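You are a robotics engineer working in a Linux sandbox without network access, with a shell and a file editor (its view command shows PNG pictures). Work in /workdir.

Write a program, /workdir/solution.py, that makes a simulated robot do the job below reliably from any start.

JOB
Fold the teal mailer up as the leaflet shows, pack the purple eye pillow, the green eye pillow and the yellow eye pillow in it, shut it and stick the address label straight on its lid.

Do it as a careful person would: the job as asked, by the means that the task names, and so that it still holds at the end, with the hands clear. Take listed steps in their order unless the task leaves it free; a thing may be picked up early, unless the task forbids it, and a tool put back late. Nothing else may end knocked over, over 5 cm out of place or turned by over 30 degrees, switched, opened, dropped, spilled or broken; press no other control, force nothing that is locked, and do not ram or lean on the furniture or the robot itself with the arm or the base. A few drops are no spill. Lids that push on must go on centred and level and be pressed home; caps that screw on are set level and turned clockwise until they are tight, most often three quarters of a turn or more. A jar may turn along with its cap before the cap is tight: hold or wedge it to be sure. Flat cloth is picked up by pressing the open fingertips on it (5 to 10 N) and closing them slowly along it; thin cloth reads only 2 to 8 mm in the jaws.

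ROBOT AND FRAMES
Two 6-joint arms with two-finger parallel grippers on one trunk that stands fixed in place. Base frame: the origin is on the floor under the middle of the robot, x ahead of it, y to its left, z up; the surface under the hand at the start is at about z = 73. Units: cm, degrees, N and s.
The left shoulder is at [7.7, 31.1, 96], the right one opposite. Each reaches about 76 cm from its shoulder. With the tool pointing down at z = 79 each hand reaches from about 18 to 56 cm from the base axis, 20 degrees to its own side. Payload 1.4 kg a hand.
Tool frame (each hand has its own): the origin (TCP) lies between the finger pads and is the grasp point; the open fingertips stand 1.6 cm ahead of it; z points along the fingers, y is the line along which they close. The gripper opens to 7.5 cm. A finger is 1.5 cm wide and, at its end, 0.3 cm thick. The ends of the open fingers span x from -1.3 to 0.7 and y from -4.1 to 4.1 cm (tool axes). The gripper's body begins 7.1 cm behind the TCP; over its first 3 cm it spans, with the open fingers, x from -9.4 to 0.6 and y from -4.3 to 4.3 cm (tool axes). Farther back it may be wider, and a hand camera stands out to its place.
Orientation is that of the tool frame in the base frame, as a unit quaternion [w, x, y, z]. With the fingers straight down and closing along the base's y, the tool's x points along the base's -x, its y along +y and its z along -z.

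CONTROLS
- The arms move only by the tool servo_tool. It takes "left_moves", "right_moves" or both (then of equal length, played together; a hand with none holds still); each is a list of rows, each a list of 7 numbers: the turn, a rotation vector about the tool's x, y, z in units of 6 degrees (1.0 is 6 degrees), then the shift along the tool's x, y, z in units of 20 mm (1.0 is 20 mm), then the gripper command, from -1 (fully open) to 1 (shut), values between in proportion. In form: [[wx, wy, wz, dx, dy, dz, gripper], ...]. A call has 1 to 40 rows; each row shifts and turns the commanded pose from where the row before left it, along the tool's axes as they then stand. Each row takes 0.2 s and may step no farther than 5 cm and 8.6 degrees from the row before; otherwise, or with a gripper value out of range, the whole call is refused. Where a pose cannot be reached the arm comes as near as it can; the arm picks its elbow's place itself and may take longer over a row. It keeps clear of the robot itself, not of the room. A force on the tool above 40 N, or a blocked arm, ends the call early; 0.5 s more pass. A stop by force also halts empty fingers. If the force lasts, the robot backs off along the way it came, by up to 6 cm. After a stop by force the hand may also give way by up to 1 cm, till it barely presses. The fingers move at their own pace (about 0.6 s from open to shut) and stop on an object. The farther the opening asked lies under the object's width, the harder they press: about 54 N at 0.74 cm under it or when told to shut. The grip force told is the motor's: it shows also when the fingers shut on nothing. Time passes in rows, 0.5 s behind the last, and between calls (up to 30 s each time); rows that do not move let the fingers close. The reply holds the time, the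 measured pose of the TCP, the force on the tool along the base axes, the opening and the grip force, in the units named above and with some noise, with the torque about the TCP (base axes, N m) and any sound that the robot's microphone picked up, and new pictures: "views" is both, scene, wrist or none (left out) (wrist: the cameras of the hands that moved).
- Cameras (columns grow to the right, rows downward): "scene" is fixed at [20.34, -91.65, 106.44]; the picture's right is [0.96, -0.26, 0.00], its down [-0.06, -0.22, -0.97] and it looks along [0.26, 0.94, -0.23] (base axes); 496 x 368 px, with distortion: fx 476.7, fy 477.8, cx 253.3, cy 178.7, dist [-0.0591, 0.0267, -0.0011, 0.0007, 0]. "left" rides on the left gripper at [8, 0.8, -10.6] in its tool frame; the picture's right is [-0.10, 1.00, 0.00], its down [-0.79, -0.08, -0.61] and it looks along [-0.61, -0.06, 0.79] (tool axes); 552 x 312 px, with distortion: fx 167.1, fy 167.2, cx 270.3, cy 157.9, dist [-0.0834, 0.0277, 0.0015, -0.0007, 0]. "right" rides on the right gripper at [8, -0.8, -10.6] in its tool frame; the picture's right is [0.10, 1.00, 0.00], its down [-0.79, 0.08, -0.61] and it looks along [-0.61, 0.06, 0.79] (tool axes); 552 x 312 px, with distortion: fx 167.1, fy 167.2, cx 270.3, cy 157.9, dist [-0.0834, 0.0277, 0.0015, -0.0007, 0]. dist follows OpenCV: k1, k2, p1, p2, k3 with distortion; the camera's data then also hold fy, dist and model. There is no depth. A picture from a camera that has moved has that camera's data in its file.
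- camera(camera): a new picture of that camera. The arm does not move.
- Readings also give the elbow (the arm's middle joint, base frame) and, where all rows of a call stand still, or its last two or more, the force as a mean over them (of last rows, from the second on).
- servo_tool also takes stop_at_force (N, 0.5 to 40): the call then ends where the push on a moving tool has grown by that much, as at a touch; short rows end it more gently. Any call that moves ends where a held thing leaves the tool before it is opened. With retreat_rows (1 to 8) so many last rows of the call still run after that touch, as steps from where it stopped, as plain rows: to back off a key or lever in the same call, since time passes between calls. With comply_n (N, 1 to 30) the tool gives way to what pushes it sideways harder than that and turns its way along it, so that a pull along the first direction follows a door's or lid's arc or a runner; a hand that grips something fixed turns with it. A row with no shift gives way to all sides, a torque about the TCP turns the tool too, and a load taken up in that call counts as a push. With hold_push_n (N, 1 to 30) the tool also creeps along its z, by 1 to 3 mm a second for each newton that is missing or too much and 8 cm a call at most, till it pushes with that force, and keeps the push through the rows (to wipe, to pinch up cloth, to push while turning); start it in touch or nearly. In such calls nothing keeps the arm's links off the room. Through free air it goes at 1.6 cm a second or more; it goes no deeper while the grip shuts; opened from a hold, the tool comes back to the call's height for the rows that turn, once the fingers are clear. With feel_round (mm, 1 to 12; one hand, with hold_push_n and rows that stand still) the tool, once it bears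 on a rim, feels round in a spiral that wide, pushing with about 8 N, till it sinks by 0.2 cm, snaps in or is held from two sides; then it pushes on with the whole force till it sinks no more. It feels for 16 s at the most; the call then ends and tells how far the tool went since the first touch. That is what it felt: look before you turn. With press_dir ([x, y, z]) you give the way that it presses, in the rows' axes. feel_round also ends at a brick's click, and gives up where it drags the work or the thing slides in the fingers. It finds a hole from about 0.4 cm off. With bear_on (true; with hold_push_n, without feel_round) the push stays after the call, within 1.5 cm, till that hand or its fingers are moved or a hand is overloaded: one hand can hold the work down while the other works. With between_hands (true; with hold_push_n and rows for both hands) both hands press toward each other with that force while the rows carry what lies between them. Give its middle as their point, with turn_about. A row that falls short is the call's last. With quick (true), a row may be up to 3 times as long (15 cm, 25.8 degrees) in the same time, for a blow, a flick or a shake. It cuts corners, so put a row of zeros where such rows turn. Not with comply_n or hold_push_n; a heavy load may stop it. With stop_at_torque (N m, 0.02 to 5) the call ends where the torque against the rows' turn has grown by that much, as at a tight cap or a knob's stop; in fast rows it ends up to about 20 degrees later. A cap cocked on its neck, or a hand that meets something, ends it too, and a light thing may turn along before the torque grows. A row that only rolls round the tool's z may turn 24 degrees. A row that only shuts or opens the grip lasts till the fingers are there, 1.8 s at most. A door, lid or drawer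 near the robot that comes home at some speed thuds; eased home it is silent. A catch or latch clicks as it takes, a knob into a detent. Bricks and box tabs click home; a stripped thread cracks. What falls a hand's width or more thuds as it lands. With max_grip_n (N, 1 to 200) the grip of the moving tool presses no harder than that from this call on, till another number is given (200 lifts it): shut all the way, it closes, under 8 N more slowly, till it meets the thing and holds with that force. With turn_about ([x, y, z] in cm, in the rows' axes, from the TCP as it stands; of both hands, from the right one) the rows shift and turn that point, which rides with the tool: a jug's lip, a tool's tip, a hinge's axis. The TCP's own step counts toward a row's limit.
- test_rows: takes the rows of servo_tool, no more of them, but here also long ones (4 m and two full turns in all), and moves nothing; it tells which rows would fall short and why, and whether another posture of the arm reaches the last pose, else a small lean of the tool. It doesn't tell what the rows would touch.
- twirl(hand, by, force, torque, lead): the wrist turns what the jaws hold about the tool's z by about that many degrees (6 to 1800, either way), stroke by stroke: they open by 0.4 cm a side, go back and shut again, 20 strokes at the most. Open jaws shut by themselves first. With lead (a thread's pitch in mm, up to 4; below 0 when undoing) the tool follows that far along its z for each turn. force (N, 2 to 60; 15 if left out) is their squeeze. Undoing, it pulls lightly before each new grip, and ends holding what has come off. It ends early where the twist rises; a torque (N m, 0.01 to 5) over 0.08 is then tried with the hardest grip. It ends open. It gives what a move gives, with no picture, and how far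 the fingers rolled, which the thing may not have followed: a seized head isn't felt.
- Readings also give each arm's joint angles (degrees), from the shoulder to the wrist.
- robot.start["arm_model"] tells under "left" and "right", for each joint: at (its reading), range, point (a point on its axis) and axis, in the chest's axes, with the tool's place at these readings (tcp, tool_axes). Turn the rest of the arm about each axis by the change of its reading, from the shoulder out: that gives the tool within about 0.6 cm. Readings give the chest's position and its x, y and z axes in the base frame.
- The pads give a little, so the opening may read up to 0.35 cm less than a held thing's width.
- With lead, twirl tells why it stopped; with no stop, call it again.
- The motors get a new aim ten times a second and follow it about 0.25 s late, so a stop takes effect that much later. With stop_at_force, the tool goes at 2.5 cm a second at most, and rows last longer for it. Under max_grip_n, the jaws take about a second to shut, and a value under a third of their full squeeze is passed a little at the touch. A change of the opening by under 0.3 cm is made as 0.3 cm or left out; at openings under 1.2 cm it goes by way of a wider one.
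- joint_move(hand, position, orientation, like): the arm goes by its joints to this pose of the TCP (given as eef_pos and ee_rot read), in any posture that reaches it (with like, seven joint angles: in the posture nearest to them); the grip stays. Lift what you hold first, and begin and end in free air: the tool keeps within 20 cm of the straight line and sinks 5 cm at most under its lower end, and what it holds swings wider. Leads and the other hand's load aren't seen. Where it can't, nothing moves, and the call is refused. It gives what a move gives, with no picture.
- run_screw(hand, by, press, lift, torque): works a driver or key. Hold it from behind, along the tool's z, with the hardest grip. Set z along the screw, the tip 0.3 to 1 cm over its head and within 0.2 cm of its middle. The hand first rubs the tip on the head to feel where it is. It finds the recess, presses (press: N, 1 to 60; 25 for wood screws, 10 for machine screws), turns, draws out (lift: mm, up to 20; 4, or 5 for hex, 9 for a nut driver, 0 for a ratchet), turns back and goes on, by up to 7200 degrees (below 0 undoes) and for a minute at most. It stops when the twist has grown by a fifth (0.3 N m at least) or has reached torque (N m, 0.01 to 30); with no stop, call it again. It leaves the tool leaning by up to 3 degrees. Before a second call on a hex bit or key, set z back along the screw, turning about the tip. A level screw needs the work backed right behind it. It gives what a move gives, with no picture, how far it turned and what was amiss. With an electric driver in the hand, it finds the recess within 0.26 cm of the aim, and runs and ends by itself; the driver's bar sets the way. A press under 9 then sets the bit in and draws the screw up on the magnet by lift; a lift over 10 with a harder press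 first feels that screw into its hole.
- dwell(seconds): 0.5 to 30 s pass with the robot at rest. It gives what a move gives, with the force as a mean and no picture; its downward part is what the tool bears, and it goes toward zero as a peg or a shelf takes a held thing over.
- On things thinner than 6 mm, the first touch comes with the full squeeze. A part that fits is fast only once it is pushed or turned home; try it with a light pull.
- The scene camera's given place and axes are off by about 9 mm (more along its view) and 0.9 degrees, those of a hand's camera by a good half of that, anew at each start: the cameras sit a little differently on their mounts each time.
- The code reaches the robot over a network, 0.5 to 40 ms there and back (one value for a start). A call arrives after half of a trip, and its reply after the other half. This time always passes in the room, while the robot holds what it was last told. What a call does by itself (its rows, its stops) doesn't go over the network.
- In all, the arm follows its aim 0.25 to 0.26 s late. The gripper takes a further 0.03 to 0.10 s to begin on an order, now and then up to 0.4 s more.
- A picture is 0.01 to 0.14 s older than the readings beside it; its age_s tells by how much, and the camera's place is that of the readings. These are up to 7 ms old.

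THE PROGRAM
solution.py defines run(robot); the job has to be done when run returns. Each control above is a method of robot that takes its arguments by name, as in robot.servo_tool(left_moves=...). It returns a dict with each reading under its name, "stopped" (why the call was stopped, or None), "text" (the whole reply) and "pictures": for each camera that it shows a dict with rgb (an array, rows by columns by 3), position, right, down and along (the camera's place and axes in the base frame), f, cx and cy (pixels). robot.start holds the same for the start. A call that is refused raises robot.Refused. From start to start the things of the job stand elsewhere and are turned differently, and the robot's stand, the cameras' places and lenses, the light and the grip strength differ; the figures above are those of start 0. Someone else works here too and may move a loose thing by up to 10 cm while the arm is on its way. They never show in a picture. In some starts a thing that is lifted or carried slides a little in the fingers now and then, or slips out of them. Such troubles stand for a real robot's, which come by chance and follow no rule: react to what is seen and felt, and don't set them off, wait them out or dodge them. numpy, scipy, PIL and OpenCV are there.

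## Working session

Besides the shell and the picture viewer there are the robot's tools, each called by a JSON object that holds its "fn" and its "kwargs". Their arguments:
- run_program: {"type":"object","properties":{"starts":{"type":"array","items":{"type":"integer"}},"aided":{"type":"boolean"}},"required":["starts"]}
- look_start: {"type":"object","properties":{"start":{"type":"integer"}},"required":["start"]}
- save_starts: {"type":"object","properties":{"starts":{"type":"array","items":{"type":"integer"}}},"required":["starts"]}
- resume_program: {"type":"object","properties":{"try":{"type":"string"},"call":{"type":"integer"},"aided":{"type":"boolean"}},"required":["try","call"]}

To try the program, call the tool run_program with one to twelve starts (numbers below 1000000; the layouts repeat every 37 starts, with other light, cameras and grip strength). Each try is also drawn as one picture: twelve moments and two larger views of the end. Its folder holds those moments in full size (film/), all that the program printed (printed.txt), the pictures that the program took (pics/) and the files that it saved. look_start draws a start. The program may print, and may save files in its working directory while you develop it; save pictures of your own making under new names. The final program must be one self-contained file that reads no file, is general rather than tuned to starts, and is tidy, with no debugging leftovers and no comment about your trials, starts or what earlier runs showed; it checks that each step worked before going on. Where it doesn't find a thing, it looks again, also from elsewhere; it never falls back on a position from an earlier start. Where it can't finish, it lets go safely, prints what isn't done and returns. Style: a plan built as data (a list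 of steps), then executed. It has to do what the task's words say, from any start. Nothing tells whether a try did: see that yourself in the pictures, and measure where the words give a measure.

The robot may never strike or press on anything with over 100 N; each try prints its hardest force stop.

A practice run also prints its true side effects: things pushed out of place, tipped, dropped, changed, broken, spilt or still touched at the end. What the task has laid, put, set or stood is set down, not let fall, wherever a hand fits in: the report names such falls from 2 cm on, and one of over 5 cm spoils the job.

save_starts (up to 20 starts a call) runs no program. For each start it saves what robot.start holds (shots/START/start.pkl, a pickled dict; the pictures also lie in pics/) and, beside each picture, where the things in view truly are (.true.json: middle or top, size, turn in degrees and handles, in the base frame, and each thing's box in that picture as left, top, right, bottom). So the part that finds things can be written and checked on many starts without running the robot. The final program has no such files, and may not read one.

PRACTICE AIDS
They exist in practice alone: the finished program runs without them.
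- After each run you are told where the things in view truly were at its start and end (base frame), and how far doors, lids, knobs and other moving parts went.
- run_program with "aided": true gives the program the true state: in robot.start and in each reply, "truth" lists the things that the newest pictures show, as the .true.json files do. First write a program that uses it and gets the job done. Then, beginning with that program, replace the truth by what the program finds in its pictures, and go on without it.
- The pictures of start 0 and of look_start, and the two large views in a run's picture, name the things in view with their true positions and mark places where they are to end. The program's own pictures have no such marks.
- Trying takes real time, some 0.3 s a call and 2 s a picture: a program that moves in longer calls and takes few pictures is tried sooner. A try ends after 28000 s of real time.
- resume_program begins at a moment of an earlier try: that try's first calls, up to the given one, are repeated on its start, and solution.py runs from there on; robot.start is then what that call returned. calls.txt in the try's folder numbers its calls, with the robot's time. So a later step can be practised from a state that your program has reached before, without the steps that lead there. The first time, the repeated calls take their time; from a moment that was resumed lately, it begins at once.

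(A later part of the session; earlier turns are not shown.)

View /workdir/v/a.png

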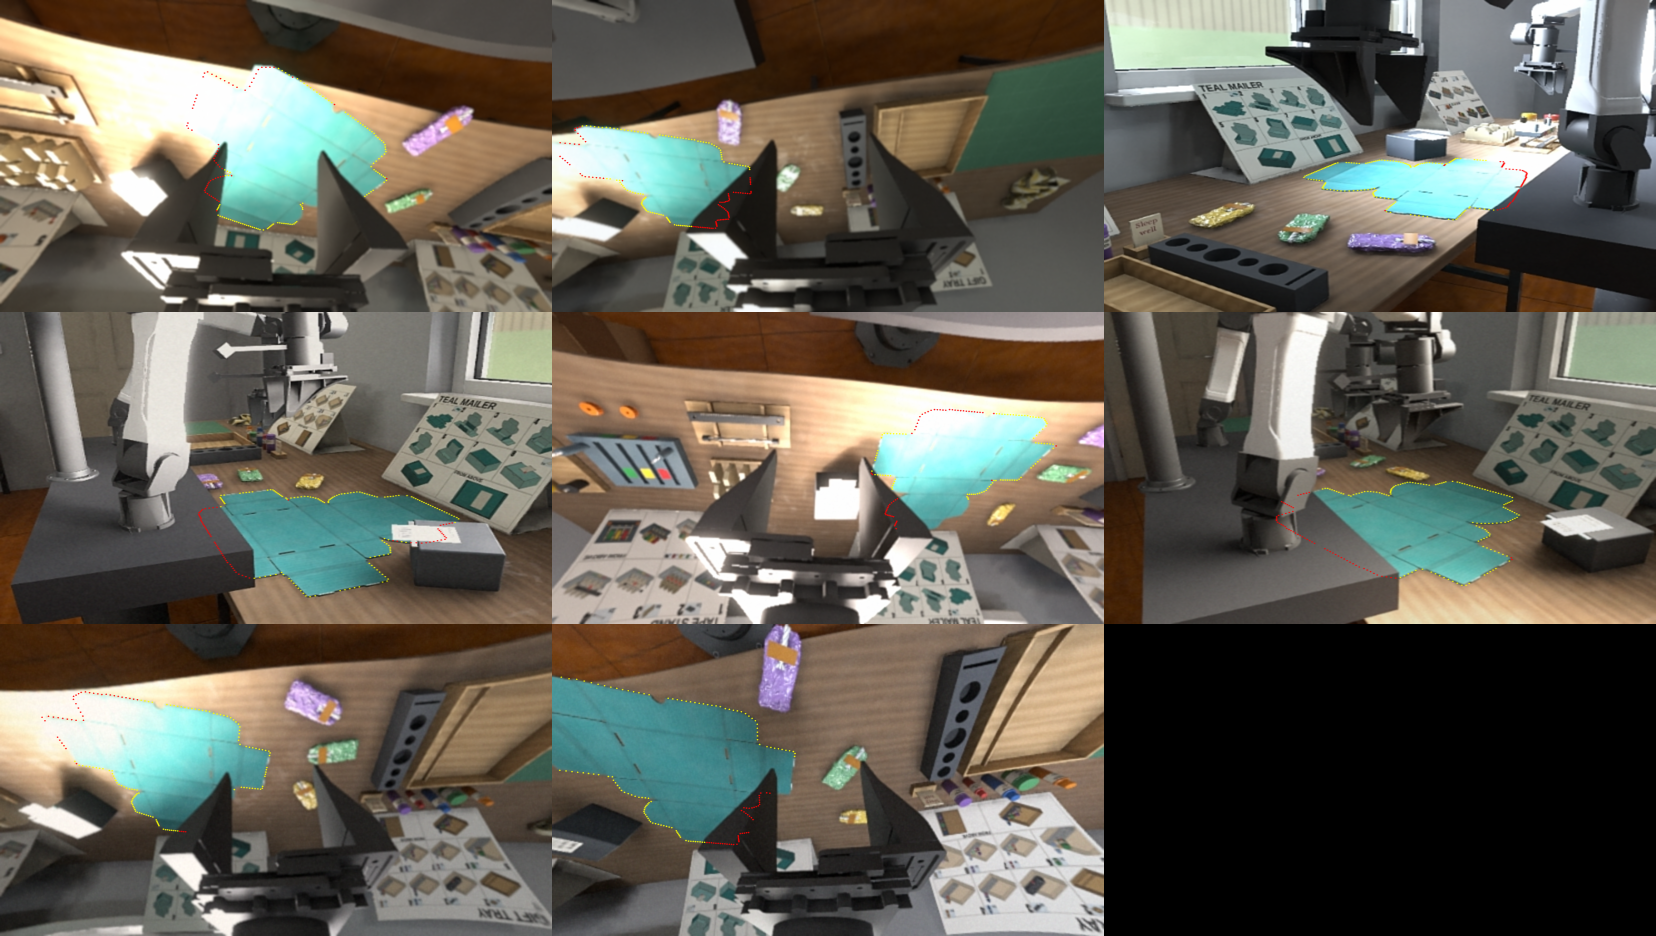

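```bash
cd /workdir; ls; wc -l src/*.py ops.py core.py; cat build.py; cat src/1_geometry.py
```

```text
__pycache__
ba.py
box.py
build.py
cal.py
cal2.py
cam.py
colfit.py
core.py
crop.py
dp.py
ex.py
fit.py
fitk.py
flat.py
kin.py
last.sh
lay.py
lg.sh
lib.py
mock.py
mont.py
old
ops.py
pics
poses.pkl
prog.py
runs
shots
solution.py
src
start0
tab.py
tab2.py
tips.py
v
viz.py
  127 src/1_geometry.py
  278 src/2_arms.py
  123 src/3_card.py
  234 src/4_sight.py
  326 ops.py
  226 core.py
 1314 total
import glob,sys
def text(): return ''.join(open(f).read() for f in sorted(glob.glob('/workdir/src/[0-9]*.py'))).rstrip()+'\n'
open('/workdir/prog.py','w').write(text())
if 'final' in sys.argv: open('/workdir/solution.py','w').write(text())
"""Fold the teal mailer, pack the three eye pillows in it, shut it and label it.

The flat mailer first serves as a calibration pattern for the arms and cameras. From then on a hinged model of the
card is fitted to the pictures after each step. Lengths are in cm, angles in degrees and forces in N.
"""
import copy
import itertools
import re

import cv2
import numpy as np
from scipy.optimize import minimize
from scipy.spatial import cKDTree
from scipy.spatial.transform import Rotation

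TABLE = 73.0
LEFT, RIGHT = HANDS = 'left', 'right'
SIDE = {LEFT: 1, RIGHT: -1}
OTHER = {LEFT: RIGHT, RIGHT: LEFT}
EX, EY, EZ = np.eye(3)
ZERO = np.zeros(3)
DOWN = np.diag([-1., 1, -1])


class Trouble(Exception):
    """A step did not work."""


# ---------------------------------------------------------------- geometry

def vec(*values):
    return np.array(values, float)


def sind(a):
    return np.sin(np.radians(a))


def cosd(a):
    return np.cos(np.radians(a))


def norm(v):
    return np.linalg.norm(v, axis=-1)


def unit(v):
    v = np.asarray(v, float)
    return v / (norm(v)[..., None] + 1e-12)


def wrap(a, period=360):
    return (a + period / 2) % period - period / 2


def ramp(x, *pairs):
    """The polyline through x0, y0, x1, y1, ... at x."""
    return np.interp(x, pairs[::2], pairs[1::2])


def from_rotvec(v):
    return Rotation.from_rotvec(np.array(v, float)).as_matrix()


def to_rotvec(R):
    return Rotation.from_matrix(R).as_rotvec()


def rot(axis, degrees):
    return from_rotvec(np.multiply.outer(np.radians(degrees), unit(axis)))


def flip(R):
    return np.swapaxes(R, -1, -2)


def apply(R, v):
    return (R @ np.asarray(v, float)[..., None])[..., 0]


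def frame(z, x=None, y=None):
    """The orientation with this z axis whose x (or y) axis lies nearest to the one given."""
    z = unit(z)
    y = unit(np.cross(z, x) if y is None else y - z * (y @ z))
    return np.column_stack([np.cross(y, z), y, z])


def tip(y=0., x=-.2):
    """A point at the end of the fingers, in the tool frame."""
    return vec(x, y, 1.6)


class Way:
    """A waypoint: the tool point `at` is at p, with orientation R and opening o, exerting force F and torque T."""

    def __init__(self, p, R, o=None, at=ZERO, F=ZERO, T=ZERO, joint=False, card=None):
        self.p, self.R, self.o, self.at, self.F, self.T = p, R, o, at, F, T
        self.joint = joint
        self.card = card or {}

    def point(self, at=ZERO):
        return self.p + self.R @ (at - self.at)

    def but(self, shift=ZERO, **changes):
        way = copy.copy(self)
        way.__dict__.update({'p': self.p + shift, 'joint': False, **changes})
        return way

    def slack(self, shift=ZERO, **changes):
        return self.but(shift, F=ZERO, T=ZERO, card={}, **changes)

    def turned(self, about, R):
        return self.but(p=about + R @ (self.p - about), R=R @ self.R)


class Block:
    """An obstacle, to be passed at a distance of `room`."""

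    def __init__(self, centre, yaw, size, room=1.):
        self.centre, self.yaw, self.half, self.room = vec(*centre), yaw, vec(*size) / 2, room
        self.R = rot(EZ, yaw)

    def distance(self, points):
        d = np.abs((points - self.centre) @ self.R) - self.half
        return norm(np.maximum(d, 0)) + np.minimum(d.max(-1), 0)
```

```bash
cd /workdir; cat src/2_arms.py
```

```text
# ---------------------------------------------------------------- the arms

STIFFNESS = vec(80, 80, 80, 10, 10, 10)
PLAY = vec(.22, .32, .3, .28, .3, .25)
RANGE = vec((-148, 173), (-88, 118), (22, 175), (-88, 88), (2, 178), (-118, 118))
UPPER, FORE, LINK, WRIST = 26.4, vec(-6, 0, 24.5), 7.39, vec(4.4, 0, 16.63)
FINGER, PALM, MOTOR, CAMERA, JOINT, FOREARM, UPPER_ARM = range(7)
# Spread of the errors of joint zeros, tool shift and turn, shoulder shift and turn, and joint scales.
ERROR_SPREAD = np.repeat([3, .1, .3, .7, .6, .8], [6, 3, 3, 3, 3, 6])


def hand_balls(opening, side):
    """Balls (x, y, z, radius, part) that fill the hand, in the tool frame."""
    balls = []
    for z, back, thick in ((1.3, -.9, .35), (0, -1.6, .6), (-1.5, -2.6, 1), (-3, -4, 1.4), (-4.5, -5.6, 1.9),
                           (-6, -7.6, 2.4)):
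        r = max(thick / 2, .3)
        balls += [(x, k * (opening + thick) / 2, z, r, FINGER)
                  for k in (-1, 1) for x in np.linspace(back + r, .6 - r, max(2, int((.6 - back) / 1.2)))]
    balls += [(x, y, -8.6, 1.6, PALM) for x in (-7.9, -5.5, -3.3, -.9) for y in (-3.3, -1.1, 1.1, 3.3)]
    balls += [(-4.4, 0, z, 3, MOTOR) for z in (-12, -14.5, -17, -19)]
    balls += [(x, 0, -11, 1, CAMERA) for x in (0, 2, 4, 6)] + [(8.5, .8 * side, -11.2, 1.8, CAMERA)]
    return np.array(balls)


class Arm:
    """Kinematics of one arm, both as its motors read it and as it truly stands."""

    def __init__(self, chest, hand):
        self.side = SIDE[hand]
        self.base = vec(*chest) + vec(6, 30 * self.side, 0)
        self.errors = np.zeros(len(ERROR_SPREAD))

    def chain(self, q):
        """Tool place and orientation as read, and a point on and the direction of each joint's axis."""
        q, k = np.moveaxis(q, -1, 0), self.side
        R1 = rot(EZ, -k * q[0])
        R2, R3, R4 = (R1 @ rot(EY, a) for a in np.cumsum(q[1:4], 0))
        R = R4 @ rot(EX, k * (90 - q[4])) @ rot(EZ, -k * q[5])
        P2 = self.base + 2 * R1[..., 0]
        P3 = P2 + UPPER * R2[..., 2]
        P4 = P3 + R3 @ FORE
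        P5 = P4 + LINK * R4[..., 2]
        points = np.stack([P2 * 0 + self.base, P2, P3, P4, P5, P5], -2)
        axes = np.stack([-k * R1[..., 2], R1[..., 1], R1[..., 1], R1[..., 1], -k * R4[..., 0], -k * R[..., 2]], -2)
        return P5 + R @ WRIST, R, points, axes

    def inverse(self, p, R):
        """The joint angles at which the tool is read at this pose."""
        C, k, fore = p - R @ WRIST - self.base, self.side, norm(FORE)
        yaw = np.degrees(np.arctan2(C[..., 1], C[..., 0]))
        M = rot(EZ, -yaw) @ R
        pitch = np.degrees(np.arctan2(M[..., 0, 2], M[..., 2, 2]) + np.pi / 4) % 360 - 45
        r, z = norm(C[..., :2]) - 2 - LINK * sind(pitch), C[..., 2] - LINK * cosd(pitch)
        bend = np.arccos(np.clip((r * r + z * z - UPPER ** 2 - fore ** 2) / (2 * UPPER * fore), -1, 1))
        q2 = np.degrees(np.arctan2(r, z) - np.arctan2(fore * np.sin(bend), UPPER + fore * np.cos(bend)))
        q3 = np.degrees(bend - np.arctan2(FORE[0], FORE[2]))
        q5 = 90 + k * np.degrees(np.arcsin(np.clip(M[..., 1, 2], -1, 1)))
        q6 = -k * np.degrees(np.arctan2(M[..., 1, 0], M[..., 1, 1]))
        return np.stack([-k * yaw, q2, q3, pitch - q2 - q3, q5, q6], -1)

    def true(self, q, errors=None):
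        """Where the tool truly is at these joint readings."""
        e = self.errors if errors is None else errors
        p, R = self.chain(q + e[:6] + e[18:] * (q - vec(30, 40, 95, 40, 90, 0)) / 57)[:2]
        lean, foot = from_rotvec(np.radians(e[15:18])), self.base - 4.1 * EZ
        R = lean @ R
        return foot + e[12:15] + (p - foot) @ lean.T + R @ e[6:9], R @ from_rotvec(np.radians(e[9:12]))

    def solve(self, p, R):
        """The joint readings at which the tool truly has this pose."""
        aim_p, aim_R = p, R
        for _ in range(5):
            q = self.inverse(aim_p, aim_R)
            got_p, got_R = self.true(q)
            aim_p, aim_R = aim_p + p - got_p, R @ flip(got_R) @ aim_R
        return q

    def nearest(self, p, R, at=ZERO):
        """As solve, but within the joints' ranges: the tool point `at` keeps its place and the orientation gives."""
        q, low, high = self.solve(p, R), RANGE[:, 0] + 2.5, RANGE[:, 1] - 2.5
        if ((q >= low) & (q <= high)).all():
            return q
        for _ in range(12):
            q = np.clip(q, low, high)
            (got_p, got_R), (points, axes) = self.true(q), self.chain(q)[2:]
            place = got_p + got_R @ at
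            miss = np.concatenate([p + R @ at - place, 2 * to_rotvec(R @ flip(got_R))], -1)
            J = np.concatenate([np.cross(axes, place[..., None, :] - points), 2 * axes], -1)
            free = np.ones(q.shape, bool)
            for _ in range(3):
                K = J * free[..., None]
                step = np.linalg.solve(K @ flip(K) + .02 * np.eye(6), K @ miss[..., None])[..., 0]
                free &= ~((q <= low) & (step < 0) | (q >= high) & (step > 0))
            q = q + np.clip(np.degrees(step) * free, -15, 15)
        return np.clip(q, low, high)

    def joints(self, way):
        return self.nearest(way.point(), way.R, way.at)

    def miss(self, q, way):
        """By how many cm and degrees the tool misses a waypoint."""
        p, R = self.true(q)
        return norm(way.p - p - R @ way.at), np.degrees(norm(to_rotvec(way.R @ R.T)))

    @staticmethod
    def margin(q):
        return np.minimum(q - RANGE[:, 0], RANGE[:, 1] - q).min(-1)

    def sag(self, q, way, share):
        """How far the soft joints must be commanded beyond q to exert that share of a waypoint's load."""
        p, R, points, axes = self.chain(q)
        levers = np.cross(axes, (p + R @ way.at)[..., None, :] - points) / 100
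        return np.degrees((levers @ way.F + axes @ way.T) * share / STIFFNESS)

    def balls(self, q, opening):
        """Centres, radii and parts of balls that fill the arm."""
        p, R = self.true(q)
        points, axes = (np.moveaxis(a, -2, 0)[..., None, :] for a in self.chain(q)[2:])
        hand, t = hand_balls(opening, self.side), np.linspace(0, 1, 8)[:, None]
        along = unit(points[3] - points[2])
        knee = points[2] + along * 1.4 + np.cross(along, axes[2]) * 5.8
        centres = [p[..., None, :] + hand[:, :3] @ flip(R), points[4] + self.side * 5.45 * axes[4], points[3],
                   knee + (points[3] - knee) * t, points[1] + (points[2] - points[1]) * t]
        return (np.concatenate(centres, -2), np.r_[hand[:, 3], 3.4, 4, [3.3] * 8, [3.8] * 8],
                np.r_[hand[:, 4], JOINT, JOINT, [FOREARM] * 8, [UPPER_ARM] * 8])


def clearance(balls, other=None, card=None, blocks=None, fingers=False):
    """Room to spare at each posture, by obstacle. The fingers may touch the card unless `fingers` is set."""
    C, r, part = balls
    room = {'table': np.where(part > FINGER, C[..., 2] - 1.2, 999) - TABLE,
            'shelf': np.hypot(np.maximum(C[..., 0] - 16.5, 0), np.maximum(C[..., 2] - 83.4, 0)) - 1.8,
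            'shoulder': norm(np.maximum(np.abs(np.abs(C) - vec(8, 30, 90)) - vec(7, 5, 9), 0)) - 1.2}
    room['shelf'][..., part >= FOREARM] = room['shoulder'][..., part >= JOINT] = 99
    if other is not None:
        room['arm'] = (norm(C[..., None, :] - other[0]) - other[1]).min(-1) - 2.2
    if card is not None:
        room['card'] = np.where(fingers | (part > FINGER), card.query(C)[0] - .5, 99)
    for name, block in (blocks or {}).items():
        room[name] = block.distance(C) - block.room
    return {name: (d - r).min(-1) for name, d in room.items()}


class Driver:
    """Leads the arms through waypoints, allowing for their calibration, softness and friction."""

    def __init__(self, robot):
        self.robot, self.last, self.clicks = robot, robot.start, 0
        self.arm = {h: Arm(robot.start['chest position'], h) for h in HANDS}
        self.command, self.way, self.aim, self.lead, self.trim = {}, {}, {}, {}, {}
        for h in HANDS:
            self.restart(h, self.opening(h))

    def reading(self, h):
        return vec(*self.last[h + '_eef_pos']), Rotation.from_quat(np.roll(self.last[h + '_ee_rot'], -1)).as_matrix()

    def q(self, h):
        return self.arm[h].inverse(*self.reading(h))

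    def pose(self, h):
        return self.arm[h].true(self.q(h))

    def point(self, h, at):
        p, R = self.pose(h)
        return p + R @ at

    def opening(self, h):
        return self.last[h + '_opening']

    def balls(self, h):
        return self.arm[h].balls(self.q(h), self.opening(h))

    def restart(self, h, opening):
        """Go on from where the arm is."""
        self.command[h], self.aim[h], self.way[h] = self.reading(h), self.q(h), Way(*self.pose(h), opening)
        self.lead[h], self.trim[h] = np.zeros(6), np.zeros(6)

    def recalibrate(self, h, errors):
        self.arm[h].errors = errors
        self.way[h] = Way(*self.arm[h].true(self.aim[h]), self.way[h].o)

    def heard(self, reply):
        self.last = reply
        self.clicks += reply['text'].count('click')
        return reply

    def wait(self, seconds):
        self.heard(self.robot.dwell(seconds=seconds))

    def leg(self, h, end, q_end, rows):
        """The poses to command, row by row, on the way to the next waypoint."""
        arm, start, t = self.arm[h], self.way[h], np.arange(1, rows + 1)[:, None] / rows
        if end.joint:
            Q, self.trim[h] = self.aim[h] + (q_end - self.aim[h]) * t, np.zeros(6)
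        else:
            R = start.R @ from_rotvec(to_rotvec(start.R.T @ end.R) * t)
            Q = arm.nearest(start.point(end.at) * (1 - t) + end.p * t - R @ end.at, R, end.at)
        lead = []
        for step in np.diff(Q, axis=0, prepend=[self.aim[h]]):
            self.lead[h] = np.clip(self.lead[h] + 1.5 * step, -PLAY, PLAY)
            lead.append(self.lead[h])
        self.way[h], self.aim[h] = end, q_end
        places, turns = arm.chain(Q + lead + self.trim[h] + arm.sag(Q, start, 1 - t) + arm.sag(Q, end, t))[:2]
        return [(p, R, end.o) for p, R in zip(places, turns)]

    def goals(self, ways, speed, turn):
        ends = {h: [self.arm[h].joints(w) for w in ws] for h, ws in ways.items()}
        for h, ws in ways.items():
            if any((self.arm[h].miss(q, w) > vec(1.5, 25)).any() for q, w in zip(ends[h], ws)):
                raise Trouble(f'the {h} hand cannot reach')
        goals = {h: [] for h in ways}
        for i in range(len(next(iter(ways.values())))):
            seconds = .2
            for h, ws in ways.items():
                a, b = self.way[h], ws[i]
                seconds = max(seconds, np.abs(ends[h][i] - self.aim[h]).max() / max(turn, 40), norm(b.F - a.F) / 20,
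                              norm(b.p - a.point(b.at)) / speed, np.degrees(norm(to_rotvec(a.R.T @ b.R))) / turn)
            for h, ws in ways.items():
                end = ws[i].but(o=self.way[h].o if ws[i].o is None else ws[i].o, joint=ws[i].joint)
                goals[h] += self.leg(h, end, ends[h][i], int(np.ceil(seconds * 5 - 1e-3)))
        return goals

    def rows(self, goals):
        """The servo rows that lead through these commanded poses, and the goal that each row serves."""
        rows, now, serves = {h: [] for h in goals}, dict(self.command), []
        for i in range(len(next(iter(goals.values())))):
            steps = {h: (g[i][0] - now[h][0], to_rotvec(now[h][1].T @ g[i][1])) for h, g in goals.items()}
            n = int(max(max(norm(d) / 4.8, np.degrees(norm(w)) / 8.4) for d, w in steps.values())) + 1
            serves += [i] * n
            for h, (d, w) in steps.items():
                grip = np.clip(1 - goals[h][i][2] / 3.75, -1, 1)
                rows[h] += [np.r_[np.degrees(w) / 6 / n, d @ now[h][1] @ from_rotvec(w * j / n) / n / 2, grip].tolist()
                            for j in range(n)]
                now[h] = goals[h][i][:2]
        return rows, serves

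    def move(self, ways, speed=10, turn=35, hold=0, grip=None):
        """Move one hand, or both together, through a waypoint or a list of them."""
        ways = {h: w if isinstance(w, list) else [w] for h, w in ways.items()}
        goals = {h: g + g[-1:] * hold for h, g in self.goals(ways, speed, turn).items()}
        options, before = {'max_grip_n': grip} if grip else {}, dict(self.command)
        for _ in range(6):
            rows, serves = self.rows(goals)
            for first in range(0, len(serves), 40):
                part = {h + '_moves': r[first:first + 40] for h, r in rows.items()}
                reply = self.heard(self.robot.servo_tool(**part, **options))
                stop = reply['stopped'] or ('a pose is out of reach' if 'out of reach' in reply['text'] else '')
                if stop:
                    break
            if not stop:
                self.command.update({h: g[-1][:2] for h, g in goals.items()})
                return
            row = re.search(r'row (\d+)', stop)
            if 'held thing' not in stop or not row:
                break
            # Card that is let go of on purpose ends the call too: play the remaining rows.
            done = serves[min(first + int(row[1]) - 1, len(serves) - 1)]
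            goals = {h: g[done:] for h, g in goals.items()}
            remaining = len(next(iter(goals.values())))
            for h in HANDS:
                self.command[h] = self.reading(h)
                goals.setdefault(h, [(*before[h], self.way[h].o)] * remaining)
        for h in HANDS:
            self.restart(h, self.way[h].o)
        raise Trouble(stop)

    def settle(self, h, tolerance=.15):
        """Trim away what the hand has come to rest off its waypoint."""
        way = self.way[h]
        for _ in range(3):
            miss, twist = self.arm[h].miss(self.q(h), Way(*self.arm[h].true(self.aim[h])))
            if miss < tolerance and twist < 6 * tolerance:
                break
            self.trim[h] = self.trim[h] + self.aim[h] - self.q(h)
            self.move({h: way.but()})
```

```bash
cd /workdir; cat src/3_card.py src/4_sight.py
```

```text
# ---------------------------------------------------------------- the mailer

def card_panels():
    """Parent, a point of the crease, the direction away from it and the outline of each panel of the flat card.

    The origin is the middle of the base; u runs from its front to its back and v to the left.
    """
    def mirrored(half):
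        return half + [(u, -v) for u, v in half[::-1]]

    panels = {'base': (None, None, None, mirrored([(-6.65, 10.8), (6.65, 10.8)])),
              'front': ('base', (-6.65, 0), (-1, 0), mirrored([(-6.65, 10.45), (-13.12, 10.45)])),
              'back': ('base', (6.65, 0), (1, 0), mirrored([(6.65, 10.45), (13.16, 10.45)])),
              'lid': ('back', (13.16, 0), (1, 0), mirrored([(13.16, 9.7), (26.1, 9.7)])),
              'tuck': ('lid', (26.1, 0), (1, 0), mirrored([(26.1, 9.3), (30.3, 9.1), (31.28, 8.67), (31.88, 7.6)]))}
    ear = [(6.9, 10.5), (6.9, 16.1), (7.3, 16.52), (11.3, 16.52), (12.78, 14.1), (12.92, 10.5)]
    wing = [(13.3, 9.7), (14.3, 11.88), (16.5, 13.82), (18.7, 15.04), (23.3, 15.04), (25.2, 9.7)]
    for h, k in SIDE.items():
        for name, parent, v, outline in (
                ('front ear', 'front', 10.5, [(-u, v) for u, v in ear]), ('back ear', 'back', 10.5, ear),
                ('outer', 'base', 10.8, [(-6.7, 10.8), (-6.7, 17.33), (6.7, 17.33), (6.7, 10.8)]),
                ('top', f'{h} outer', 17.33, [(-6.43, 17.33), (-6.43, 18.01), (6.43, 18.01), (6.43, 17.33)]),
                ('inner', f'{h} top', 18.01, [(-6.43, 18.01), (-6.18, 24.27), (6.18, 24.27), (6.43, 18.01)]),
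                ('wing', 'lid', 9.7, wing)):
            panels[f'{h} {name}'] = parent, (0, k * v), (0, k), [(u, k * v) for u, v in outline]
    return panels


def outline_samples():
    """Points along the panels' edges: their panel, place, outward direction and the crease that they lie on."""
    samples = []
    for i, (name, (_, _, _, outline)) in enumerate(PANELS.items()):
        outline = vec(*outline)
        for a, b in zip(outline, np.roll(outline, -1, 0)):
            length, along = norm(b - a), unit(b - a)
            out = vec(along[1], -along[0]) * np.sign((a - outline.mean(0)) @ vec(along[1], -along[0]))
            on = [j for j, (other, (parent, point, away, _)) in enumerate(PANELS.items())
                  if parent and name in (parent, other) and abs(out @ away) > .99 and abs((a - point) @ away) < .2]
            for t in np.linspace(.4, length - .4, int(length / .7)) if length > 1.2 else ():
                u, v = a + t * along
                notch_or_tab = u < -13 and abs(v) < 1.4 or abs(v) > 24 and 2.1 < abs(u) < 5
                if not notch_or_tab:
                    samples.append((i, (u, v, 0), (*out, 0), on[0] if on else -1))
    return [np.array(column) for column in zip(*samples)]


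def panel_grid(outline):
    outline = np.float32(outline)
    us, vs = (np.linspace(a, b, int((b - a) / .7) + 2) for a, b in zip(outline.min(0), outline.max(0)))
    return vec(*[(u, v, 0) for u in us for v in vs if cv2.pointPolygonTest(outline, (float(u), float(v)), True) > -.1])


def ancestors(name):
    return [name] + ancestors(PANELS[name][0]) if name else []


PANELS = card_panels()
NAMES = list(PANELS)
CORNERS = vec(*[[(*o[min(i, len(o) - 1)], 0) for i in range(8)] for *_, o in PANELS.values()])
CARRIES = np.array([[hinge in ancestors(name) for hinge in NAMES] for name in NAMES])
GRIDS = {name: panel_grid(panel[3]) for name, panel in PANELS.items()}
EDGE_PANEL, EDGE_POINT, EDGE_OUT, EDGE_CREASE = outline_samples()


def crease(angle, length, rest=0):
    """The moment, in N cm, that holds a crease of this length at this angle."""
    return length / 42 * np.clip(angle - rest, 0, .33 * angle + 10.7)


class Card:
    """The mailer's place on the table and the angle of each crease."""

    def __init__(self, x, y, yaw):
        self.centre, self.yaw = vec(x, y, TABLE), yaw
        self.angle = dict.fromkeys(PANELS, 0.)

    def copy(self, place=None, angles=()):
        card = Card(*(place if place is not None else self.place()))
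        card.angle = {**self.angle, **dict(angles)}
        return card

    def place(self):
        return vec(*self.centre[:2], self.yaw)

    def axes(self):
        return rot(EZ, self.yaw)

    def towards(self, u, v, z=0):
        return vec(u * cosd(self.yaw) - v * sind(self.yaw), u * sind(self.yaw) + v * cosd(self.yaw), z)

    def at(self, u, v, z=0):
        return self.centre + self.towards(u, v, z)

    def ori(self, tilt=0, lean=0, roll=0):
        """Fingers down, with the wrist tilted along u and leaning along v, and all that turned by roll."""
        return rot(EZ, self.yaw + roll) @ rot(EX, -lean) @ rot(EY, tilt) @ DOWN

    def frames(self, angles=()):
        """For each panel the rotation and shift that take the flat card's coordinates to the base frame."""
        angle, frames = {**self.angle, **dict(angles)}, {'base': (self.axes(), self.centre + .15 * EZ)}
        for name, (parent, point, away, _) in list(PANELS.items())[1:]:
            (R, t), turn, point = frames[parent], rot((away[1], -away[0], 0), angle[name]), vec(*point, 0)
            frames[name] = R @ turn, t + R @ (point - turn @ point)
        return frames

    def on(self, name, u, v, w=0, angles=()):
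        R, t = self.frames(angles)[name]
        return t + R @ vec(u, v, w)

    def corners(self):
        R, t = (np.array(a) for a in zip(*self.frames().values()))
        return t[:, None] + CORNERS @ flip(R)

    def cloud(self):
        return np.vstack([t + GRIDS[name] @ R.T for name, (R, t) in self.frames().items()])

    def raised(self):
        """A search tree of the points that stand off the table, or None."""
        points = self.cloud()
        points = points[points[:, 2] > TABLE + .8]
        return cKDTree(points) if len(points) else None


# ---------------------------------------------------------------- seeing the mailer

def sample(image, pixels):
    x, y = np.float32(np.moveaxis(pixels, -1, 0))
    return cv2.remap(image, x, y, cv2.INTER_LINEAR, borderMode=cv2.BORDER_REPLICATE)


def tealness(rgb):
    return (np.minimum(rgb[..., 1], 1.15 * rgb[..., 2]) - rgb[..., 0]) / (rgb.mean(-1) + 15)


def pose_spread(shift, turn):
    return np.diag(np.repeat([shift, turn], 3) ** 2.)


class View:
    """A picture, its camera's pose, the covariance of that pose and the balls of the robot that may hide things."""

    def __init__(self, picture, p, R, covariance, balls):
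        self.rgb = cv2.GaussianBlur(np.float32(picture['rgb']), (0, 0), .5)
        self.focus, self.middle = vec(picture['f'], picture['fy']), vec(picture['cx'], picture['cy'])
        self.distortion, self.size = vec(*picture['dist']), vec(*self.rgb.shape[1::-1])
        self.p, self.R, self.covariance, self.balls = p, R, covariance, balls
        self.coarse = None

    def moved(self, error):
        view = copy.copy(self)
        view.p, view.R = self.p + error[:3], from_rotvec(np.radians(error[3:])) @ self.R
        view.coarse = None
        return view

    def project(self, points):
        X = (points - self.p) @ self.R
        x, y = np.moveaxis(X[..., :2] / np.maximum(X[..., 2:], .01), -1, 0)
        r, (k1, k2, p1, p2, k3) = np.minimum(x * x + y * y, 6), self.distortion
        scale = 1 + r * (k1 + r * (k2 + r * k3))
        return np.stack([x * scale + 2 * p1 * x * y + p2 * (r + 2 * x * x),
                         y * scale + p1 * (r + 2 * y * y) + 2 * p2 * x * y], -1) * self.focus + self.middle

    def rays(self, pixels):
        plane = (np.reshape(pixels, (-1, 1, 2)) - self.middle) / self.focus
        plane = cv2.undistortPointsIter(plane, np.eye(3), self.distortion, None, None, (3, 40, 1e-9))[:, 0]
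        return unit(np.c_[plane, np.ones(len(plane))]) @ self.R.T

    def hidden(self, rays, distance):
        """Whether the robot stands in these rays before that distance."""
        centres, radii = self.balls[0] - self.p, self.balls[1] + .35
        along = rays @ centres.T
        near = (along > 0) & (norm(centres) ** 2 - along ** 2 < radii ** 2) & (norm(centres) > radii + 2.5)
        return (near & (along - radii < np.reshape(distance, (-1, 1)))).any(1)

    def shows(self, points):
        pixels = self.project(points)
        inside = ((pixels > 4) & (pixels < self.size - 5)).all(-1) & ((points - self.p) @ self.R[:, 2] > 4)
        inside[inside] = ~self.hidden(unit(points[inside] - self.p), norm(points[inside] - self.p))
        return inside

    def evidence(self):
        """A coarse fan of rays, each with +1 if it shows teal, -1 if it shows something else, 0 if unknown."""
        if self.coarse is None:
            step = 3 if self.focus[0] > 250 else 4
            pixels = np.mgrid[2:self.size[0] - 2:step, 2:self.size[1] - 2:step].transpose(1, 2, 0)
            rgb, rays = sample(self.rgb, pixels).reshape(-1, 3), self.rays(pixels)
            vote = np.clip((tealness(rgb) - .14) / .12, -1, 1)
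            vote[(rgb.min(1) > 235) | (rgb.max(1) < 14) | self.hidden(rays, 999) & (vote < .99)] = 0
            self.coarse = rays[vote != 0], vote[vote != 0]
        return self.coarse


def pierced(corners, eye, rays):
    """For each ray from the eye, which of the panels it passes through."""
    spokes = corners - eye
    fences = np.cross(spokes, np.roll(spokes, -1, 1))
    fences *= np.sign((fences.sum(1) * spokes.mean(1)).sum(-1))[:, None, None]
    inside = np.float32(fences.reshape(-1, 3)) @ np.float32(rays.T) >= 0
    return inside.reshape(len(corners), 8, -1).all(1).T


def depth(corners, normals, eye, rays):
    """How far each ray runs to the card, and the panel that it meets."""
    reach = ((corners[:, 0] - eye) * normals).sum(1) / (rays @ normals.T + 1e-9)
    reach = np.where(pierced(corners, eye, rays), reach, np.inf)
    return reach.min(1), reach.argmin(1)


class Cover:
    """Scores how well a card covers what is teal around a place, and nothing else."""

    def __init__(self, views, around, radius):
        self.fans = []
        for view in views:
            rays, votes = view.evidence()
            near = norm(np.cross(rays, around - view.p)) < radius
            self.fans.append((view.p, rays[near], votes[near]))

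    def score(self, card):
        corners = card.corners()
        return sum(votes @ pierced(corners, eye, rays).any(1) for eye, rays, votes in self.fans if len(rays))

    def best_place(self, card, step):
        start = card.place()
        found = minimize(lambda place: -self.score(card.copy(place)), start, method='Nelder-Mead',
                         options={'initial_simplex': start + np.r_[[ZERO], np.diag([step, step, 3 * step])],
                                  'xatol': .15, 'fatol': 5, 'maxfev': 90})
        return card.copy(found.x)

    def best_angle(self, card, name, low, high):
        """The crease's angle by the outline; it stays as it is unless another is clearly better."""
        angles = np.r_[card.angle[name], np.arange(low, high, 4.)]
        scores = vec(*[self.score(card.copy(angles={name: a})) for a in angles])
        return angles[(scores - np.abs(angles - angles[0]) * .25 - 3 * (angles != angles[0])).argmax()]


def visible_edges(card, view):
    """The card's edges as a view should show them: pixel, normal, whether card lies beyond, and derivatives."""
    frames, corners = card.frames(), card.corners()
    R, t = (np.array(a) for a in zip(*frames.values()))
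    points, out = t[EDGE_PANEL] + apply(R[EDGE_PANEL], EDGE_POINT), apply(R[EDGE_PANEL], EDGE_OUT)
    sight, normal = unit(points - view.p), R[EDGE_PANEL, :, 2]
    bent = np.abs(vec(*card.angle.values(), 90))[EDGE_CREASE] > 25
    keep = bent & view.shows(points)
    keep[keep] = depth(corners, R[..., 2], view.p, sight[keep])[0] > norm(points[keep] - view.p) - .25
    points, out, sight, normal, panel = (a[keep] for a in (points, out, sight, normal, EDGE_PANEL))
    facing, distance = (normal * sight).sum(1), norm(points - view.p)
    across = unit(np.cross(np.cross(normal, out), sight))
    across *= np.sign((across * out).sum(1))[:, None]
    points = points - normal * (np.sign(facing) * np.where((out * sight).sum(1) < 0, .05, .12))[:, None]
    gap = np.maximum(.3, 2.5 * distance / view.focus[0])[:, None]
    beyond, met = depth(corners, R[..., 2], view.p, unit(points + gap * across - view.p))
    within = depth(corners, R[..., 2], view.p, unit(points - gap * across - view.p))[0]
    backed = np.isfinite(beyond)
    flush = backed & (np.abs((R[met, :, 2] * normal).sum(1)) > .9)
    keep = np.isfinite(within) & ~flush & (np.abs(facing) > .08)
    points, across, panel, backed, tangent = (a[keep] for a in (points, across, panel, backed, np.cross(normal, out)))
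    pixels = view.project(points)
    slope = np.stack([view.project(points + 1e-3 * e) - pixels for e in np.eye(3)], -1) * 1e3
    normals = unit(apply(slope, tangent))[:, ::-1] * (1, -1)
    normals *= np.sign((normals * apply(slope, across)).sum(1))[:, None]
    gradient = apply(flip(slope), normals)

    def turning(about):
        return np.radians(np.cross(points - about, gradient))

    by_card = [gradient[:, 0], gradient[:, 1], turning(card.centre)[:, 2]]
    for i, (name, (_, point, away, _)) in list(enumerate(PANELS.items()))[1:]:
        by_card.append(CARRIES[panel, i] * (turning(t[i] + R[i] @ vec(*point, 0)) @ R[i] @ vec(away[1], -away[0], 0)))
    return pixels, normals, backed, np.column_stack(by_card), -np.c_[gradient, turning(view.p)]


def find_edges(view, pixels, normals, backed, doubt):
    """How far along its normal each edge is found, and whether it is."""
    reach = int(min(3 * doubt.max(initial=0), 45)) + 6
    s = np.arange(-reach, reach + .1, .5)
    rgb = sample(view.rgb, pixels[:, None] + normals[:, None] * s[:, None])
    teal, shade = tealness(rgb), np.log(rgb[..., 1] + 12)
    inner, outer = np.minimum(teal[:, :-12], teal[:, 2:-10]), teal[:, 10:-2]
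    rim = np.clip((teal[:, 4:-8] - teal[:, 8:-4]) / (np.abs(inner) + .3), 0, 2) * (outer < .5 * inner - .03)
    fold = np.clip(np.abs(shade[:, 4:-8] - shade[:, 8:-4]) * 2, 0, 2)
    strength = np.where(backed[:, None], fold, rim) * (inner > .12)
    score = np.minimum(strength, .5 + .2 * strength) * np.exp(-.5 * (s[6:-6] / (1.5 * doubt[:, None] + 1.5)) ** 2)
    rows, best = np.arange(len(pixels))[:, None], score.argmax(1)[:, None]
    mixed = np.where(backed[:, None], rgb[..., 1], rgb[..., 1] + rgb[..., 2] - 2 * rgb[..., 0])
    mixed = mixed[rows, best + 6 + np.arange(-4, 5)]
    share = np.clip((mixed - mixed[:, -1:]) / (mixed[:, :1] - mixed[:, -1:] + 1e-6), 0, 1)
    return s[best[:, 0] + 6] + (share.sum(1) - 4.5) * .5, score.max(1, initial=0) > .15


class Fit:
    """Fits the card's place and creases, and the poses of the cameras, to the edges in some views."""

    def __init__(self, card, views, spread):
        """spread: how far x, y, yaw and each crease may be off."""
        n = len(spread)
        prior = np.diag(np.r_[np.square(spread), np.zeros(6 * len(views))])
        for i, view in enumerate(views):
            prior[n + 6 * i:n + 6 * i + 6, n + 6 * i:n + 6 * i + 6] = view.covariance
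        x, covariance, stiffness = np.zeros(len(prior)), prior, np.linalg.inv(prior)
        for loose in (0, .25, .08, .02, .005, 0, 0):
            self.pose(card, views, x)
            J, offset, noise, doubt, backed, found = self.observe(n, covariance + loose * prior)
            use = found & (~backed | (doubt < 3))
            step = np.zeros(len(x))
            for width in (1.5, .7, .3, .15):
                miss = offset - J @ step
                weight = use / (1 + (miss / (.8 + width * doubt)) ** 2) ** 2 / noise
                self.information = J.T @ (J * weight[:, None])
                covariance = np.linalg.inv(self.information + stiffness)
                step = covariance @ (J.T @ (weight * offset) - stiffness @ x)
            x = x + step
        self.pose(card, views, x)
        self.covariance, self.errors = covariance, x[n:].reshape(-1, 6)
        self.doubt = dict(zip(['x', 'y', 'yaw'] + NAMES[1:], np.sqrt(np.diag(covariance))))
        self.matched = (found & ~backed & (np.abs(miss) < 1.5)).sum()
        self.share = self.matched / max((~backed).sum(), 1)

    def pose(self, card, views, x):
        n = len(NAMES) + 2
        self.card = card.copy(card.place() + x[:3], {name: card.angle[name] + d for name, d in zip(NAMES[1:], x[3:])})
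        self.views = [view.moved(error) for view, error in zip(views, x[n:].reshape(-1, 6))]

    def observe(self, n, covariance):
        parts = []
        for i, view in enumerate(self.views):
            pixels, normals, backed, by_card, by_camera = visible_edges(self.card, view)
            J = np.zeros((len(pixels), len(covariance)))
            J[:, :n], J[:, n + 6 * i:n + 6 * i + 6] = by_card, by_camera
            doubt = np.sqrt(((J @ covariance) * J).sum(1))
            offset, found = find_edges(view, pixels, normals, backed, doubt) if len(pixels) else (doubt, backed)
            noise = 4 * (.4 ** 2 + (.06 * norm(by_camera[:, :3])) ** 2) * (1 + 3 * backed)
            parts.append((J, offset, noise, doubt, backed, found))
        return [np.concatenate(column) for column in zip(*parts)]


def card_spread(shift, turn, creases=(), others=.01):
    return np.r_[shift, shift, turn, [dict(creases).get(name, others) for name in NAMES[1:]]]


def find_flat(views):
    """Search the whole table for the flat card; None if no teal is in sight."""
    spots = []
    for view in views:
        rays, votes = view.evidence()
        rays = rays[(votes > .5) & (rays[:, 2] < -.2)]
        spots += list((view.p + rays * ((TABLE - view.p[2]) / rays[:, 2:]))[:, :2])
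    spots = vec(*[s for s in spots if 5 < s[0] < 65 and abs(s[1]) < 55])
    if len(spots) < 50:
        return None
    x, y = np.median(spots, 0)
    cover = Cover(views, vec(x, y, TABLE), 50)
    guesses = [Card(x + dx, y + dy, yaw) for dx in (-10, -3, 4) for dy in (-8, 0, 8) for yaw in range(-60, 61, 20)]
    guesses = sorted(guesses, key=cover.score)[-2:]
    return max((cover.best_place(card, 3) for card in guesses), key=cover.score)
```

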